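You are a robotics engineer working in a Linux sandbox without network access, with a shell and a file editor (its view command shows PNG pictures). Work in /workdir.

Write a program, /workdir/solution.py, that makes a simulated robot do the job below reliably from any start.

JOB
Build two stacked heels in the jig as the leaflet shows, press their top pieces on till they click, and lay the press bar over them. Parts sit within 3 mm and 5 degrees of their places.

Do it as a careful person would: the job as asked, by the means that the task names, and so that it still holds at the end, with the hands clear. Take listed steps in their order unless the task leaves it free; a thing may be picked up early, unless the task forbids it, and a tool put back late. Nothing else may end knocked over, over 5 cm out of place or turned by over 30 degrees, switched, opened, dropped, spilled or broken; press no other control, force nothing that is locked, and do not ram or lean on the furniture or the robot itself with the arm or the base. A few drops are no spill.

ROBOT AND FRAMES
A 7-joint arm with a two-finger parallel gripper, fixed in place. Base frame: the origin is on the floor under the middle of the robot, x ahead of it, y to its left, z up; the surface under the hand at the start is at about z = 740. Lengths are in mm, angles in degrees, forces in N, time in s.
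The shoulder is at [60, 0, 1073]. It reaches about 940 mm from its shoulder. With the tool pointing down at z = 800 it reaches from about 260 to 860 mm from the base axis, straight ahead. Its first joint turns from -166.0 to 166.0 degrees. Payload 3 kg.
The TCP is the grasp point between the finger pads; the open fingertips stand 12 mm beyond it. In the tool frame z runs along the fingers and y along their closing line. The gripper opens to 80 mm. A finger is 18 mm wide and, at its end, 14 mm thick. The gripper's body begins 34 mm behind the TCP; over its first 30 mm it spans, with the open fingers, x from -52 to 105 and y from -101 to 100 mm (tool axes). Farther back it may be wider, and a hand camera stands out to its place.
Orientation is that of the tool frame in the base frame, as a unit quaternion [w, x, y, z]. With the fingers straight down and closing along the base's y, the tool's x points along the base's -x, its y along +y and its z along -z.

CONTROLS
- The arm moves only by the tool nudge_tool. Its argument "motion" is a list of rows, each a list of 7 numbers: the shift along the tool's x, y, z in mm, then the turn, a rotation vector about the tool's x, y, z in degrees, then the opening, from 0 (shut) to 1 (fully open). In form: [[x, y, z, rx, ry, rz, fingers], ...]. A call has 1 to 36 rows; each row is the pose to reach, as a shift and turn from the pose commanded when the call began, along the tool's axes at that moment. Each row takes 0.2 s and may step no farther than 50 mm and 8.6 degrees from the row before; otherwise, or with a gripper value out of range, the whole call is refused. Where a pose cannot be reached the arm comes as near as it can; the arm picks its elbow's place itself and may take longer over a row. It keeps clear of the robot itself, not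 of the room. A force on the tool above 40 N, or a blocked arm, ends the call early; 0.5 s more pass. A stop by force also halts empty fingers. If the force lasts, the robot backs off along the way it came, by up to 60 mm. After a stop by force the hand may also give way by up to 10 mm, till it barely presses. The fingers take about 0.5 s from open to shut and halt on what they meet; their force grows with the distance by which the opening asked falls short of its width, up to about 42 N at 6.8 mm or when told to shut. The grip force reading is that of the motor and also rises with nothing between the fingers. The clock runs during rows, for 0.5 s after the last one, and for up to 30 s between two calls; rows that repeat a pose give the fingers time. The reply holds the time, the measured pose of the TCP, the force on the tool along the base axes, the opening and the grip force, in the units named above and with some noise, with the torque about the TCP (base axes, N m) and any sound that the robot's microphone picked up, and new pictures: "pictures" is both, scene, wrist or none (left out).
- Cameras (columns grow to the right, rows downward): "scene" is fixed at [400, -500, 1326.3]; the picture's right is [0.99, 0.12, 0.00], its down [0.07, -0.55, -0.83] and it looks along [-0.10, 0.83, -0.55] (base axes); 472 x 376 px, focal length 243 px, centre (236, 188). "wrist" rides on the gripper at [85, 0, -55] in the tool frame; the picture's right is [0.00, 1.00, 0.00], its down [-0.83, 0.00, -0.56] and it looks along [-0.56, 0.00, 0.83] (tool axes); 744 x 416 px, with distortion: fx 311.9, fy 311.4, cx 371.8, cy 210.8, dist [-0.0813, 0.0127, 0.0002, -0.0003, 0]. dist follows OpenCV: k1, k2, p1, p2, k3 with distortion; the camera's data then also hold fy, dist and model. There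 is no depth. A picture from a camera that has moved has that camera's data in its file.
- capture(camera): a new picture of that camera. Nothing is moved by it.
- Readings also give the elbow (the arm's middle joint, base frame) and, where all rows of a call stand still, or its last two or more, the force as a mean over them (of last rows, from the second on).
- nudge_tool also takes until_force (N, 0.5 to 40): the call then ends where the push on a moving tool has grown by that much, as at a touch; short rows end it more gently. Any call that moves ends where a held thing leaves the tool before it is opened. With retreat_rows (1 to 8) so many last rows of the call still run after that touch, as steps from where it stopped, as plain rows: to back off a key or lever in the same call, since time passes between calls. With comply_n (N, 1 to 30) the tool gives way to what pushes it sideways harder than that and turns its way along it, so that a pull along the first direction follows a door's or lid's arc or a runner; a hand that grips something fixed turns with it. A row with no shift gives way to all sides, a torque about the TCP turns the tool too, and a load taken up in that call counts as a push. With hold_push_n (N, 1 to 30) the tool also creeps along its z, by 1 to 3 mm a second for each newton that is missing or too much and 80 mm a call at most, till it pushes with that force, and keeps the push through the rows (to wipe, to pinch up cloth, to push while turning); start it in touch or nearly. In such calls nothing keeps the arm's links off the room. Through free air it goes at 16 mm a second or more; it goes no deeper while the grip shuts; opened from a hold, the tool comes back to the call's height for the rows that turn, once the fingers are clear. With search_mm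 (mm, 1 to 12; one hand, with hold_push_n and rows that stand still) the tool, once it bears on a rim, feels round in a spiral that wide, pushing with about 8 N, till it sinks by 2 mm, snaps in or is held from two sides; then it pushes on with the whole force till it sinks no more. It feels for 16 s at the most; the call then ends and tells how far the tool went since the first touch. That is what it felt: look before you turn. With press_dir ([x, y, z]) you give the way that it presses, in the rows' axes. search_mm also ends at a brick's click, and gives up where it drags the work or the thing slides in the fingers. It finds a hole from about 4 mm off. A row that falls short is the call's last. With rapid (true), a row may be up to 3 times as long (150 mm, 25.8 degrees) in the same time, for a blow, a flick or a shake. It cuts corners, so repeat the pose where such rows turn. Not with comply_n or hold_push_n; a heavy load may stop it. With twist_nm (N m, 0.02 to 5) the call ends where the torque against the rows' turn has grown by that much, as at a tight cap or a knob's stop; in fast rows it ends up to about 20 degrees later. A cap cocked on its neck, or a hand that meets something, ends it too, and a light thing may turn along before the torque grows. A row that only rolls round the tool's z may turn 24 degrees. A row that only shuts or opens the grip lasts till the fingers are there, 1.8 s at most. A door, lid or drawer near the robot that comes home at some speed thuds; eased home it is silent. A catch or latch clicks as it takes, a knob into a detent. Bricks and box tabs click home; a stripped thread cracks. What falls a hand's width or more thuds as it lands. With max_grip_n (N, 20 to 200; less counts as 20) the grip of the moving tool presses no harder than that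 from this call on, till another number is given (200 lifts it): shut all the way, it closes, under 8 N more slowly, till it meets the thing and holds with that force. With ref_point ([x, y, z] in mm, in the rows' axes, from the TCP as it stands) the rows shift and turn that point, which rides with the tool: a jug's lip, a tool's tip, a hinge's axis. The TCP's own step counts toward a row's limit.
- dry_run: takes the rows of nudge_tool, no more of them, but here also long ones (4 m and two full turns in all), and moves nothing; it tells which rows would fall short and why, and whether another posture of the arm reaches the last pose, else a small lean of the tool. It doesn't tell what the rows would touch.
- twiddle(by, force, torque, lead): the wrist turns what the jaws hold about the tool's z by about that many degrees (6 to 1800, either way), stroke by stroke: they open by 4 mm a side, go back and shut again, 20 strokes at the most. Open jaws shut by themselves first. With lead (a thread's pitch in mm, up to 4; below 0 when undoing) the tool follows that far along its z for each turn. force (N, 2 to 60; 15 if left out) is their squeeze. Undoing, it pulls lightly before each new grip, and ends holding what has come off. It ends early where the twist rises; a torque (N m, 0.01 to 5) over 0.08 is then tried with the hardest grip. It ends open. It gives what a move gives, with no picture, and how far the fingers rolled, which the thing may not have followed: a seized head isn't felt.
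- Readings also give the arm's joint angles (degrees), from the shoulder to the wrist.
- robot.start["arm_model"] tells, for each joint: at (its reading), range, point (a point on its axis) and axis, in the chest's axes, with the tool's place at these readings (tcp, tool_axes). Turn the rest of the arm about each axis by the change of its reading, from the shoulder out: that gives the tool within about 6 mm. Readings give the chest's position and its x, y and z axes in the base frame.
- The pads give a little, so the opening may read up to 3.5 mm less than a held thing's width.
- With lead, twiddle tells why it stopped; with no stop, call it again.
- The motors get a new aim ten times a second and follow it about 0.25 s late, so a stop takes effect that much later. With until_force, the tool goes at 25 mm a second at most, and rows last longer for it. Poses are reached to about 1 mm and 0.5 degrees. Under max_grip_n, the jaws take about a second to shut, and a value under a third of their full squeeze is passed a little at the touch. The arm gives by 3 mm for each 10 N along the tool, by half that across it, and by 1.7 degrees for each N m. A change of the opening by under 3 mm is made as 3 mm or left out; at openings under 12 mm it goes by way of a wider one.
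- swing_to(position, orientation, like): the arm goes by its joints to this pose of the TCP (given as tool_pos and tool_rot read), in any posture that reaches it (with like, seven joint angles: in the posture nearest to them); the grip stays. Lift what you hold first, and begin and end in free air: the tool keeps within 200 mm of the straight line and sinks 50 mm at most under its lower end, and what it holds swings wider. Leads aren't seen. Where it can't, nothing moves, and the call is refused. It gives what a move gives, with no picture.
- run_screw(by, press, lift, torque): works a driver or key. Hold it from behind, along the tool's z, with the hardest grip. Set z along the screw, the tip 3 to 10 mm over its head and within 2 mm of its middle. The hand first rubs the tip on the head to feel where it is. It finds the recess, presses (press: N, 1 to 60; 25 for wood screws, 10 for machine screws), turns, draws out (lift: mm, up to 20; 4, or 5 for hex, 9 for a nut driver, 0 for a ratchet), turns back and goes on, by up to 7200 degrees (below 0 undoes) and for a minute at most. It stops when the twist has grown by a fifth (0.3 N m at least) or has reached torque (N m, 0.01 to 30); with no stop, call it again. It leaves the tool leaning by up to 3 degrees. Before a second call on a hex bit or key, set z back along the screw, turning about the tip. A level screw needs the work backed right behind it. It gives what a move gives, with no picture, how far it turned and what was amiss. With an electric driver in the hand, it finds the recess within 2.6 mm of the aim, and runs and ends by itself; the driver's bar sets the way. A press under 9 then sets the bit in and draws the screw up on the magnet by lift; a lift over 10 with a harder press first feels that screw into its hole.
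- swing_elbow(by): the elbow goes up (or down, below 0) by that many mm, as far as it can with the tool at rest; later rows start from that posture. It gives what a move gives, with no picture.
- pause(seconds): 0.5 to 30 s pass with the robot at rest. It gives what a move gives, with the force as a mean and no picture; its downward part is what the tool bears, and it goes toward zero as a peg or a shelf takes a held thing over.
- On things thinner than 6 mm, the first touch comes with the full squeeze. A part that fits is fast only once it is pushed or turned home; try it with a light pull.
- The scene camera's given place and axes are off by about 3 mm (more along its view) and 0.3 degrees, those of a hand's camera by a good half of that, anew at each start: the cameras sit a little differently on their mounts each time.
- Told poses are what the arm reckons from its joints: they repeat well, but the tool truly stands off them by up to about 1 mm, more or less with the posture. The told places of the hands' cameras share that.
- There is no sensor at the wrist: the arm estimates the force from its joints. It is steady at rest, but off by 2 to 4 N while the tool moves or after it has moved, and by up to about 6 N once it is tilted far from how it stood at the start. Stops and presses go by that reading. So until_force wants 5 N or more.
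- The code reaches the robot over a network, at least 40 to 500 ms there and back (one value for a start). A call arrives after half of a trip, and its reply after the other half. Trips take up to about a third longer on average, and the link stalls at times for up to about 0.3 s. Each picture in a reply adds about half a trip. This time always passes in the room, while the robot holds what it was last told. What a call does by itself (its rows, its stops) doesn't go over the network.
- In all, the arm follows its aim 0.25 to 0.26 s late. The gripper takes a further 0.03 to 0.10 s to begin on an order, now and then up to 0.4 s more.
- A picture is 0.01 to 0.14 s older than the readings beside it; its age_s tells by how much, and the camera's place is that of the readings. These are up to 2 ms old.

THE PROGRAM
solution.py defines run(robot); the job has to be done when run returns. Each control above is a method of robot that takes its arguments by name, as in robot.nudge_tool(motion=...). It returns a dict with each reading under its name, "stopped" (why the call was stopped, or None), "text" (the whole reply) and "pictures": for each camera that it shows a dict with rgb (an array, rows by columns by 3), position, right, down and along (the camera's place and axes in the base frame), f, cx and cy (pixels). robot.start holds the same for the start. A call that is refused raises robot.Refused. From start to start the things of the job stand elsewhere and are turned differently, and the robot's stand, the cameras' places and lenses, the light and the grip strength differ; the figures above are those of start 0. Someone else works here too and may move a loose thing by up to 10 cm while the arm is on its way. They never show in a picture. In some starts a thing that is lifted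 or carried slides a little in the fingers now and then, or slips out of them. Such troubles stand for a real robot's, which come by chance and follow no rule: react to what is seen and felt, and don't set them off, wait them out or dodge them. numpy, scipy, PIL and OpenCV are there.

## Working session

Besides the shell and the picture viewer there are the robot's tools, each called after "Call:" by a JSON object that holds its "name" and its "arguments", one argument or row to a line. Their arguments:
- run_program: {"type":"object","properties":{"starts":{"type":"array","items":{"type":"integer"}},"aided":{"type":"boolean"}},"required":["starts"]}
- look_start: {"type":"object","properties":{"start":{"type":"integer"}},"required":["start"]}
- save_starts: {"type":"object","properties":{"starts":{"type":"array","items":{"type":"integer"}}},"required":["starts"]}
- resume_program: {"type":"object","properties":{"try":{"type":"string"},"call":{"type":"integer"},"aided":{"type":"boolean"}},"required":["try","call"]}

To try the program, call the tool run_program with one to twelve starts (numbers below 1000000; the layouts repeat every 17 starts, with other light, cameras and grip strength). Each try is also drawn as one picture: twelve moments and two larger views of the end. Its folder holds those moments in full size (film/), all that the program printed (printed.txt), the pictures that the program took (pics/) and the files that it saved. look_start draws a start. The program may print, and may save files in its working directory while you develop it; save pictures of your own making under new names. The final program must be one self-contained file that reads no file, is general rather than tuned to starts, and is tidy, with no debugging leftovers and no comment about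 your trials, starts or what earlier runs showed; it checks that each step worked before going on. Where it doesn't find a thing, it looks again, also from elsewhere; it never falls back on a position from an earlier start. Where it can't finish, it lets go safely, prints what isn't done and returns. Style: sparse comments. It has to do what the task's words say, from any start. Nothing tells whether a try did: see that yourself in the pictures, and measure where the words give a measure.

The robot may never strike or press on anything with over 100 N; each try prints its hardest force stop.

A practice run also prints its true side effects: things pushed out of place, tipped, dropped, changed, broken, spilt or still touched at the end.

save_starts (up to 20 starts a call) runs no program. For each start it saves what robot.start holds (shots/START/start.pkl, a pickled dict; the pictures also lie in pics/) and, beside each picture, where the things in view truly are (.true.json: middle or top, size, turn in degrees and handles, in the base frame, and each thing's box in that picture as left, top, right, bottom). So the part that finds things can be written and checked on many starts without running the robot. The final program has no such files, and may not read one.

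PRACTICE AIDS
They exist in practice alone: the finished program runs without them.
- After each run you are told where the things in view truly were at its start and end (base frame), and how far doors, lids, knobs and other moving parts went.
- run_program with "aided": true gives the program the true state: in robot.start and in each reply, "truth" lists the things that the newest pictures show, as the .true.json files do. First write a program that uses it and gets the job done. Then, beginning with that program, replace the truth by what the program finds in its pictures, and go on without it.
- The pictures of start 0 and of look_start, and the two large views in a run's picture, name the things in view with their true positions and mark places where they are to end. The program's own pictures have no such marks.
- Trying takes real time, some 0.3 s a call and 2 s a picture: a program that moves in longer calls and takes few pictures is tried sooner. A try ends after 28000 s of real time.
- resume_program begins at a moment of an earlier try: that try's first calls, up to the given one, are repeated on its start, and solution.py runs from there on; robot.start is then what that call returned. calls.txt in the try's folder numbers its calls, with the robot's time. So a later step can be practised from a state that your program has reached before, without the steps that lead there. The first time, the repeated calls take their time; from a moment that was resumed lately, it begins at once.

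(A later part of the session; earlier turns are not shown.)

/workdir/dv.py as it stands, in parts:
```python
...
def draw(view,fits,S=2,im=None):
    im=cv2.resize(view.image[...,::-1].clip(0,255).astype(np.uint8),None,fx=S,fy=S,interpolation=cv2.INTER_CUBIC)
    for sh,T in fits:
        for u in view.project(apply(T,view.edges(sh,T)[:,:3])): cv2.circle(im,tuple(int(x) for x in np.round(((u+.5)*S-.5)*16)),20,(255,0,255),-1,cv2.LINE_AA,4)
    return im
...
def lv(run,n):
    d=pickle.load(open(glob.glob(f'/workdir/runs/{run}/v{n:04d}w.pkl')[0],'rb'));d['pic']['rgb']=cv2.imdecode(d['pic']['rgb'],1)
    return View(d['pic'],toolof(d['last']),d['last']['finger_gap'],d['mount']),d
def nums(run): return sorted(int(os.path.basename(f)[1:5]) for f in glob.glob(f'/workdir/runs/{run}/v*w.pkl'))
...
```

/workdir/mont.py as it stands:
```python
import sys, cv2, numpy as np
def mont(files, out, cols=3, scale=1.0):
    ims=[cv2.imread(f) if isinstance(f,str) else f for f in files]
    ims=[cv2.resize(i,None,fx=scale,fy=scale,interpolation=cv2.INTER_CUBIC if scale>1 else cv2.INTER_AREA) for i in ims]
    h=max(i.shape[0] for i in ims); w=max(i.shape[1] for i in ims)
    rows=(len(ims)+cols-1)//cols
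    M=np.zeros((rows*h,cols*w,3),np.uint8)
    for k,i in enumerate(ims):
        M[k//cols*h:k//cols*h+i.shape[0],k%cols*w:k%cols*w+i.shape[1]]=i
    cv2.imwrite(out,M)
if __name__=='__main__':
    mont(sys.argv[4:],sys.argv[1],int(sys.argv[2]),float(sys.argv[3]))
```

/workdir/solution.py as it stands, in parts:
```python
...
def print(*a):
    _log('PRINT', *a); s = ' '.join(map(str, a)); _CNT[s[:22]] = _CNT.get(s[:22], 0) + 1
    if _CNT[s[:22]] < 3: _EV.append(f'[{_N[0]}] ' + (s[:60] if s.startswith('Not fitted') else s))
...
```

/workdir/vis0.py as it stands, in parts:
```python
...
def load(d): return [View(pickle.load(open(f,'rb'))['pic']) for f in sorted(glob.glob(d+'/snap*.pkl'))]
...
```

Call:
{"name": "run_program", "arguments": {
  "starts": [1,2,3,4,6,7],
  "aided": true
}}

```text
start 1: the program ran to its end; ended at 1507 s after 785 calls; force stops 0; side effects: none; picture: runs/021_start1/film.png
truly, at the start (base frame, mm): heel seat middle [385.0, 713.0, 773.0], turned -28.0 degrees; heel lift middle [458.0, 572.0, 744.0], turned 126.0 degrees; heel lift middle [687.0, 618.0, 744.0], turned 59.0 degrees; heel lift middle [482.0, 296.0, 744.0], turned -59.0 degrees; heel lift middle [441.0, 453.0, 744.0], turned 16.0 degrees; heel lift middle [666.0, 493.0, 744.0], turned -78.0 degrees; heel seat middle [742.0, 63.0, 773.0], turned 32.0 degrees; heel lift middle [666.0, -74.0, 744.0], turned 139.0 degrees; heel lift middle [370.0, 53.0, 744.0], turned 162.0 degrees; heel lift middle [636.0, -284.0, 744.0], turned -32.0 degrees; heel lift middle [521.0, -7.0, 744.0], turned 96.0 degrees; heel lift middle [360.0, 174.0, 744.0], turned 86.0 degrees; press bar middle [720.0, 263.0, 748.0], turned -87.0 degrees; top piece middle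 [592.0, 483.0, 745.0], turned -28.0 degrees; top piece middle [520.0, -188.0, 745.0], turned 173.0 degrees
truly, at the end (base frame, mm): heel seat middle [598.0, 308.0, 785.0], turned -92.0 degrees; heel lift middle [596.0, 309.0, 770.0], turned -92.0 degrees; heel lift middle [595.0, 309.0, 779.0], turned -92.0 degrees; heel lift middle [592.0, 308.0, 788.0], turned -95.0 degrees; heel lift middle [589.0, 192.0, 806.0], turned -90.0 degrees; press bar middle [720.0, 263.0, 748.0], turned -87.0 degrees; top piece middle [526.0, 430.0, 745.0], turned 90.0 degrees
[65] slide heel [-12,-2,-1,-1,-4,1] [65] !heel seat has slid too far in the fingers [224] SLIP* red  [-58,0,92] [233] stray [-58,0,43,-4,1] [323] slide gree [1,0,-3,0,0,0] [339] slide top  [3,-1,2,0,-2,1] [342] SLIP* top  [-72,-27,92] [352] stray [-87,-62,8,135,5] [354] !top piece is not where it was [361] stray [-85,-60,13,138,38] [369] slide top  [-2,2,-3,0,3,0] [370] SLIP top piece [-122. -139.   36.] [393] blocked top  [397] blocked top  [415] !top piece does not go in [490] slide top  [-1,0,-1,0,1,0] [683] SLIP top piece [-67. -13. 106.] [776] Stopped: the top piece does not go in. [785] Not fitted: left top piece,right top piece,press bar clicks 0 cpu 60s

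start 2: the program ran to its end; ended at 828 s after 425 calls; force stops 0; side effects: none; picture: runs/021_start2/film.png
truly, at the start (base frame, mm): heel seat middle [90.0, 686.0, 773.0], turned 115.0 degrees; heel lift middle [408.0, 332.0, 744.0], turned 19.0 degrees; heel lift middle [352.0, 641.0, 744.0], turned -45.0 degrees; heel lift middle [333.0, 396.0, 744.0], turned 118.0 degrees; heel lift middle [258.0, 685.0, 744.0], turned 150.0 degrees; heel lift middle [501.0, 704.0, 744.0], turned -76.0 degrees; heel seat middle [466.0, 256.0, 773.0], turned -155.0 degrees; heel lift middle [748.0, 343.0, 744.0], turned -76.0 degrees; heel lift middle [553.0, 143.0, 744.0], turned -130.0 degrees; heel lift middle [846.0, 181.0, 744.0], turned -123.0 degrees; heel lift middle [731.0, 61.0, 744.0], turned 106.0 degrees; heel lift middle [696.0, 276.0, 744.0], turned 59.0 degrees; press bar middle [578.0, 493.0, 748.0], turned -31.0 degrees; top piece middle [232.0, 810.0, 745.0], turned 22.0 degrees; top piece middle [648.0, 174.0, 745.0], turned 12.0 degrees
truly, at the end (base frame, mm): heel seat middle [313.0, 318.0, 770.0], turned -3.0 degrees; heel lift middle [408.0, 332.0, 744.0], turned 19.0 degrees; heel lift middle [352.0, 641.0, 744.0], turned -45.0 degrees; heel lift middle [330.0, 393.0, 744.0], turned 118.0 degrees; heel lift middle [258.0, 685.0, 744.0], turned 150.0 degrees; heel lift middle [501.0, 704.0, 744.0], turned -76.0 degrees; heel seat middle [466.0, 256.0, 773.0], turned -155.0 degrees; heel lift middle [748.0, 343.0, 744.0], turned -76.0 degrees; heel lift middle [553.0, 143.0, 744.0], turned -130.0 degrees; heel lift middle [846.0, 181.0, 744.0], turned -123.0 degrees; heel lift middle [731.0, 61.0, 744.0], turned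 106.0 degrees; heel lift middle [696.0, 276.0, 744.0], turned 59.0 degrees; press bar middle [578.0, 493.0, 748.0], turned -31.0 degrees; top piece middle [232.0, 810.0, 745.0], turned 22.0 degrees; top piece middle [648.0, 174.0, 745.0], turned 12.0 degrees
[65] SLIP* heel [-101,-68,60] [424] Stopped: the heel seat is not to be seen. [425] Not fitted: left heel seat,right heel seat,left brown lift clicks 0 cpu 179s

start 3: the program ran to its end; ended at 1010 s after 496 calls; force stops 0; side effects: none; picture: runs/021_start3/film.png
truly, at the start (base frame, mm): heel seat middle [672.0, 516.0, 773.0], turned -68.0 degrees; heel lift middle [571.0, 434.0, 744.0], turned -104.0 degrees; heel lift middle [364.0, 445.0, 744.0], turned 63.0 degrees; heel lift middle [777.0, 82.0, 744.0], turned 94.0 degrees; heel lift middle [490.0, 207.0, 744.0], turned 81.0 degrees; heel lift middle [583.0, 234.0, 744.0], turned -79.0 degrees; heel seat middle [468.0, -89.0, 773.0], turned 96.0 degrees; heel lift middle [587.0, -134.0, 744.0], turned -147.0 degrees; heel lift middle [683.0, -523.0, 744.0], turned 25.0 degrees; heel lift middle [343.0, -176.0, 744.0], turned 30.0 degrees; heel lift middle [731.0, -383.0, 744.0], turned 48.0 degrees; heel lift middle [618.0, -308.0, 744.0], turned -108.0 degrees; press bar middle [677.0, -22.0, 748.0], turned -90.0 degrees; top piece middle [767.0, 373.0, 745.0], turned -180.0 degrees; top piece middle [367.0, -260.0, 745.0], turned -102.0 degrees
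truly, at the end (base frame, mm): heel seat middle [597.0, 108.0, 785.0], turned -90.0 degrees; heel lift middle [596.0, 108.0, 770.0], turned -90.0 degrees; heel lift middle [364.0, 445.0, 744.0], turned 63.0 degrees; heel lift middle [777.0, 82.0, 744.0], turned 94.0 degrees; heel lift middle [490.0, 207.0, 744.0], turned 81.0 degrees; heel lift middle [583.0, 234.0, 744.0], turned -79.0 degrees; heel seat middle [597.0, -8.0, 785.0], turned -90.0 degrees; heel lift middle [577.0, -64.0, 779.0], turned -173.0 degrees; heel lift middle [683.0, -523.0, 744.0], turned 25.0 degrees; heel lift middle [343.0, -176.0, 744.0], turned 30.0 degrees; heel lift middle [731.0, -383.0, 744.0], turned 48.0 degrees; heel lift middle [618.0, -308.0, 744.0], turned -108.0 degrees; press bar middle [677.0, -22.0, 748.0], turned -90.0 degrees; top piece middle [767.0, 373.0, 745.0], turned -180.0 degrees; top piece middle [367.0, -260.0, 745.0], turned -102.0 degrees
[132] SLIP* brow [89,-5,123] [495] Stopped: the brown lift is not to be seen. [496] Not fitted: right brown lift,left tan lift,right tan lift, clicks 0 cpu 199s

start 4: the program ran to its end; ended at 1470 s after 679 calls; force stops 0; side effects: none; picture: runs/021_start4/film.png
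truly, at the start (base frame, mm): heel seat middle [622.0, 256.0, 773.0], turned 82.0 degrees; heel lift middle [441.0, 405.0, 744.0], turned 158.0 degrees; heel lift middle [721.0, 419.0, 744.0], turned -113.0 degrees; heel lift middle [772.0, 315.0, 744.0], turned 10.0 degrees; heel lift middle [553.0, 573.0, 744.0], turned -135.0 degrees; heel lift middle [433.0, 97.0, 744.0], turned 55.0 degrees; heel seat middle [644.0, -192.0, 773.0], turned -159.0 degrees; heel lift middle [868.0, -229.0, 744.0], turned -162.0 degrees; heel lift middle [359.0, -365.0, 744.0], turned 133.0 degrees; heel lift middle [433.0, -254.0, 744.0], turned 146.0 degrees; heel lift middle [546.0, -427.0, 744.0], turned 63.0 degrees; heel lift middle [437.0, -429.0, 744.0], turned 9.0 degrees; press bar middle [757.0, -90.0, 748.0], turned 83.0 degrees; top piece middle [573.0, 350.0, 745.0], turned -2.0 degrees; top piece middle [542.0, -282.0, 745.0], turned 110.0 degrees
truly, at the end (base frame, mm): heel seat middle [597.0, 58.0, 785.0], turned -90.0 degrees; heel lift middle [595.0, 57.0, 770.0], turned -90.0 degrees; heel lift middle [593.0, 58.0, 779.0], turned -90.0 degrees; heel lift middle [592.0, 58.0, 788.0], turned 90.0 degrees; heel lift middle [590.0, 58.0, 797.0], turned -90.0 degrees; heel lift middle [588.0, 58.0, 806.0], turned -89.0 degrees; heel seat middle [597.0, -59.0, 785.0], turned -90.0 degrees; heel lift middle [596.0, -59.0, 770.0], turned -89.0 degrees; heel lift middle [594.0, -59.0, 779.0], turned -89.0 degrees; heel lift middle [592.0, -58.0, 788.0], turned -90.0 degrees; heel lift middle [590.0, -59.0, 797.0], turned 90.0 degrees; heel lift middle [587.0, -58.0, 806.0], turned 90.0 degrees; press bar middle [757.0, -90.0, 748.0], turned 83.0 degrees;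 top piece middle [587.0, 58.0, 817.0], turned -90.0 degrees; top piece middle [520.0, -91.0, 755.0], turned -92.0 degrees
[184] SLIP* tan  [59,-62,90] [242] SLIP* red  [-58,30,92] [280] slide red  [-3,0,-3,0,-1,1] [302] SLIP* red  [87,-47,90] [356] slide crea [4,0,-2,0,2,-1] [376] SLIP* crea [67,-17,92] [396] SLIP cream lift [ 131. -168.   34.] [471] SLIP* gree [88,-65,89] [482] stray [87,-67,9,174,14] [490] !green lift has shifted in the fingers [532] slide top  [3,-1,2,0,-2,0] [534] slide top  [-3,1,-2,0,3,0] [552] SLIP* top  [94,-62,87] [564] stray [92,-64,8,166,6] [566] !top piece is not where it was [573] stray [90,-64,10,-179,5] [575] !top piece is not where it was [582] stray [91,-64,10,175,7] [601] stray [91,-64,9,174,7] [610] stray [90,-64,10,-179,6] [619] stray [91,-64,10,175,8] [646] stray [90,-64,9,-176,5] [665] stray [91,-64,9,174,7] [675] stray [91,-64,9,175,7] [678] Stopped: the top piece is not where it was. [679] Not fitted: right top piece,press bar clicks 1 cpu 55s

start 6: the program ran to its end; ended at 2055 s after 1046 calls; force stops 0; side effects: none; picture: runs/021_start6/film.png
truly, at the start (base frame, mm): heel seat middle [512.0, 445.0, 773.0], turned -97.0 degrees; heel lift middle [616.0, 402.0, 744.0], turned 140.0 degrees; heel lift middle [705.0, 187.0, 744.0], turned -55.0 degrees; heel lift middle [377.0, 177.0, 744.0], turned 1.0 degrees; heel lift middle [494.0, 156.0, 744.0], turned 24.0 degrees; heel lift middle [632.0, 274.0, 744.0], turned -12.0 degrees; heel seat middle [400.0, -291.0, 773.0], turned 36.0 degrees; heel lift middle [455.0, 19.0, 744.0], turned -146.0 degrees; heel lift middle [539.0, -557.0, 744.0], turned -98.0 degrees; heel lift middle [505.0, -197.0, 744.0], turned 127.0 degrees; heel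 lift middle [635.0, -306.0, 744.0], turned 80.0 degrees; heel lift middle [393.0, -192.0, 744.0], turned 166.0 degrees; press bar middle [732.0, -210.0, 748.0], turned -92.0 degrees; top piece middle [742.0, 388.0, 745.0], turned -34.0 degrees; top piece middle [732.0, 108.0, 745.0], turned -27.0 degrees
truly, at the end (base frame, mm): heel seat middle [598.0, 58.0, 785.0], turned -92.0 degrees; heel lift middle [596.0, 57.0, 770.0], turned 86.0 degrees; heel lift middle [589.0, 58.0, 806.0], turned -92.0 degrees; heel lift middle [589.0, -59.0, 806.0], turned 91.0 degrees; press bar middle [732.0, -210.0, 748.0], turned -92.0 degrees; top piece middle [526.0, 179.0, 745.0], turned 90.0 degrees; top piece middle [732.0, 109.0, 745.0], turned -27.0 degrees
[53] SLIP* heel [-69,-17,60] [62] stray [-67,-18,17,1,1] [93] SLIP* heel [70,-19,60] [102] stray [70,-19,15,-4,5] [108] !heel seat is not where it was [115] stray [71,-20,17,-2,1] [144] SLIP* brow [-83,56,87] [154] stray [-86,139,8,-90,12] [250] SLIP* tan  [73,-30,92] [325] SLIP* red  [61,-5,92] [403] SLIP* crea [91,-72,88] [482] SLIP* gree [58,-9,92] [493] stray [66,-119,0,-99,4] [536] SLIP* top  [-73,21,92] [576] blocked top  [580] blocked top  [597] !top piece does not go in [645] !top piece does not go in [1037] Stopped: the top piece does not go in. [1046] Not fitted: left top piece,right top piece,press bar clicks 0 cpu 76s

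start 7: the program ran to its end; ended at 1011 s after 549 calls; force stops 0; side effects: none; picture: runs/021_start7/film.png
truly, at the start (base frame, mm): heel seat middle [307.0, 756.0, 773.0], turned -177.0 degrees; heel lift middle [51.0, 754.0, 744.0], turned 33.0 degrees; heel lift middle [223.0, 490.0, 744.0], turned -83.0 degrees; heel lift middle [375.0, 672.0, 744.0], turned 131.0 degrees; heel lift middle [271.0, 414.0, 744.0], turned -107.0 degrees; heel lift middle [209.0, 736.0, 744.0], turned -42.0 degrees; heel seat middle [379.0, 357.0, 773.0], turned -164.0 degrees; heel lift middle [796.0, 438.0, 744.0], turned -1.0 degrees; heel lift middle [599.0, 339.0, 744.0], turned -121.0 degrees; heel lift middle [820.0, 203.0, 744.0], turned 13.0 degrees; heel lift middle [686.0, 290.0, 744.0], turned 1.0 degrees; heel lift middle [485.0, 177.0, 744.0], turned 26.0 degrees; press bar middle [552.0, 552.0, 748.0], turned 153.0 degrees; top piece middle [253.0, 602.0, 745.0], turned 166.0 degrees; top piece middle [728.0, 378.0, 745.0], turned -162.0 degrees
truly, at the end (base frame, mm): heel seat middle [416.0, 499.0, 785.0], turned -46.0 degrees; heel lift middle [415.0, 499.0, 770.0], turned -45.0 degrees; heel lift middle [414.0, 497.0, 779.0], turned -46.0 degrees; heel lift middle [412.0, 496.0, 788.0], turned -46.0 degrees; heel lift middle [411.0, 495.0, 797.0], turned -46.0 degrees; heel lift middle [209.0, 736.0, 744.0], turned -42.0 degrees; heel seat middle [499.0, 417.0, 785.0], turned -45.0 degrees; heel lift middle [498.0, 416.0, 770.0], turned -45.0 degrees; heel lift middle [497.0, 415.0, 779.0], turned -45.0 degrees; heel lift middle [495.0, 413.0, 788.0], turned -45.0 degrees; heel lift middle [526.0, 377.0, 778.0], turned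 133.0 degrees; heel lift middle [485.0, 177.0, 744.0], turned 26.0 degrees; press bar middle [552.0, 552.0, 748.0], turned 153.0 degrees; top piece middle [253.0, 602.0, 745.0], turned 166.0 degrees; top piece middle [728.0, 378.0, 745.0], turned -162.0 degrees; leaflet middle [683.0, 728.0, 873.0], turned -40.0 degrees
[68] slide heel [12,-3,-1,0,4,2] [71] SLIP* heel [-86,29,72] [80] stray [-87,36,17,7,2] [109] SLIP* heel [58,0,60] [119] stray [58,-1,12,-1,5] [127] !heel seat has shifted in the fingers [130] slide heel [2,0,0,0,4,0] [207] SLIP* brow [79,66,83] [263] slide tan  [5,0,-4,0,2,0] [330] SLIP* red  [-103,52,86] [339] stray [-103,52,16,0,1] [400] SLIP* crea [-72,-33,90] [418] SLIP cream lift [-87. -91.  38.] [469] SLIP* crea [94,43,90] [478] stray [110,-2,35,-2,57] [478] !hand cannot get at the cream lift [485] stray [109,-3,35,-2,56] [485] !hand cannot get at the cream lift [492] stray [109,-3,35,-3,56] [499] stray [109,-3,35,-3,57] [506] stray [109,-3,36,-3,57] [520] stray [109,-3,35,-4,56] [534] stray [109,-4,36,-3,57] [548] Stopped: the hand cannot get at the cream lift. [549] Not fitted: right cream lift,left green lift,right green l clicks 0 cpu 74s
```

```bash
cd /workdir && wc -l src/*.py solution.py && cat > t7.py <<'E'
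from dv import *
ims=[]
for run,n in (('021_start2',72),('021_start3',139),('021_start4',566),('021_start6',560),('021_start7',476),('021_start1',354)):
    n=min(nums(run),key=lambda k:abs(k-n)); print(run,n)
    v,d=lv(run,n); ims.append(draw(v,[],1))
mont(ims,'m1.png',2,1)
E
python3 t7.py
```

```text
   191 src/a_geom.py
   262 src/b_vision.py
   146 src/c_arm.py
   213 src/d_site.py
   408 src/e_job.py
    84 src/z_dev.py
  1323 solution.py
  2627 total
021_start2 73
021_start3 139
021_start4 566
021_start6 556
021_start7 476
021_start1 354
```

View /workdir/m1.png

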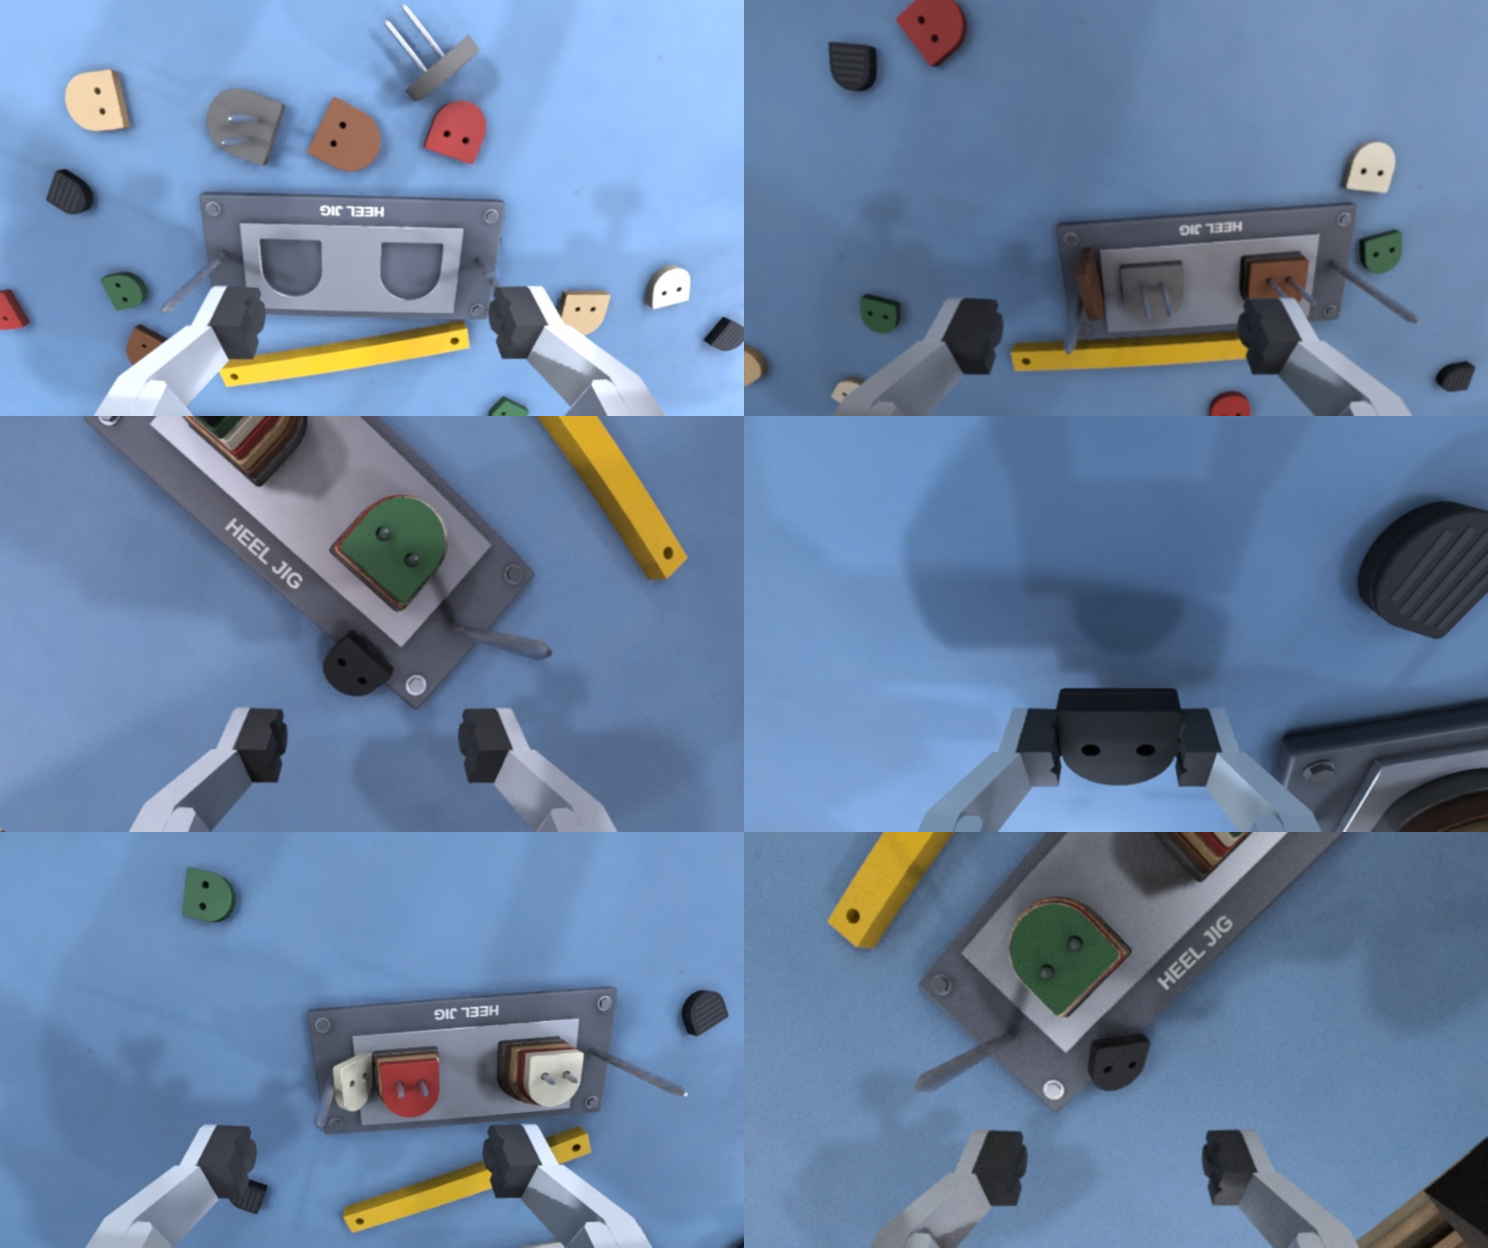

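```bash
cd /workdir && cat > t7.py <<'E'
from dv import *
ims=[]
def held(run,name,a,b):
    out=[]
    for n in nums(run):
        if a<=n<=b:
            d=pickle.load(open(f'runs/{run}/v{n:04d}w.pkl','rb'))
            if d['held'] and d['held'][0]==name and abs(d['held'][1][0,0])>.98: out.append(n)
    return out
for run,name,n in (('021_start4','green lift',471),('021_start4','cream lift',376),('021_start6','brown lift',144)):
    a=held(run,name,n-30,n)[-1]; b=held(run,name,n,n+50)[0]; print(run,a,b)
    for k in (a,b):
        v,d=lv(run,k); ims.append(draw(v,[],2)[400:832,500:1000])
mont(ims[::2]+ims[1::2],'m1.png',3,1)
E
python3 t7.py; grep -E "truth" runs/021_start4/log.txt | grep "lift 41" | tail -5; grep truth runs/021_start6/log.txt | tail -2; grep truth runs/021_start2/log.txt | tail -2
```

```text
021_start4 468 513
021_start4 373 395
021_start6 141 175
      truth heel lift 41.0 [ 87.59 -69.5   32.83] yaw -8.1 tilt 157 [760.0, 786.0]
      truth heel lift 41.0 [ 87.59 -70.5   46.83] yaw -8.1 tilt 158 [774.0, 801.0]
      truth heel lift 41.0 [ 106.51 -130.53   24.83] yaw -7.1 tilt 180 [760.0, 769.0]
      truth heel lift 41.0 [57.7   5.54 95.83] yaw -179.1 tilt 179 [832.0, 841.0]
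      truth heel lift 41.0 [57.7   2.54 65.83] yaw 179.9 tilt 180 [802.0, 811.0]
      truth top piece 38.0 [-58.18   2.86  94.46] yaw 180.0 tilt 179 [829.0, 840.0]
      truth top piece 38.0 [-59.18   0.86 108.46] yaw 180.0 tilt 179 [844.0, 855.0]
      truth heel seat 58.0 [-471.12  -86.85   52.35] yaw 160.0 tilt 0 [760.0, 826.0]
      truth heel seat 58.0 [-477.48  -83.31   52.35] yaw 130.0 tilt 0 [760.0, 826.0]
```

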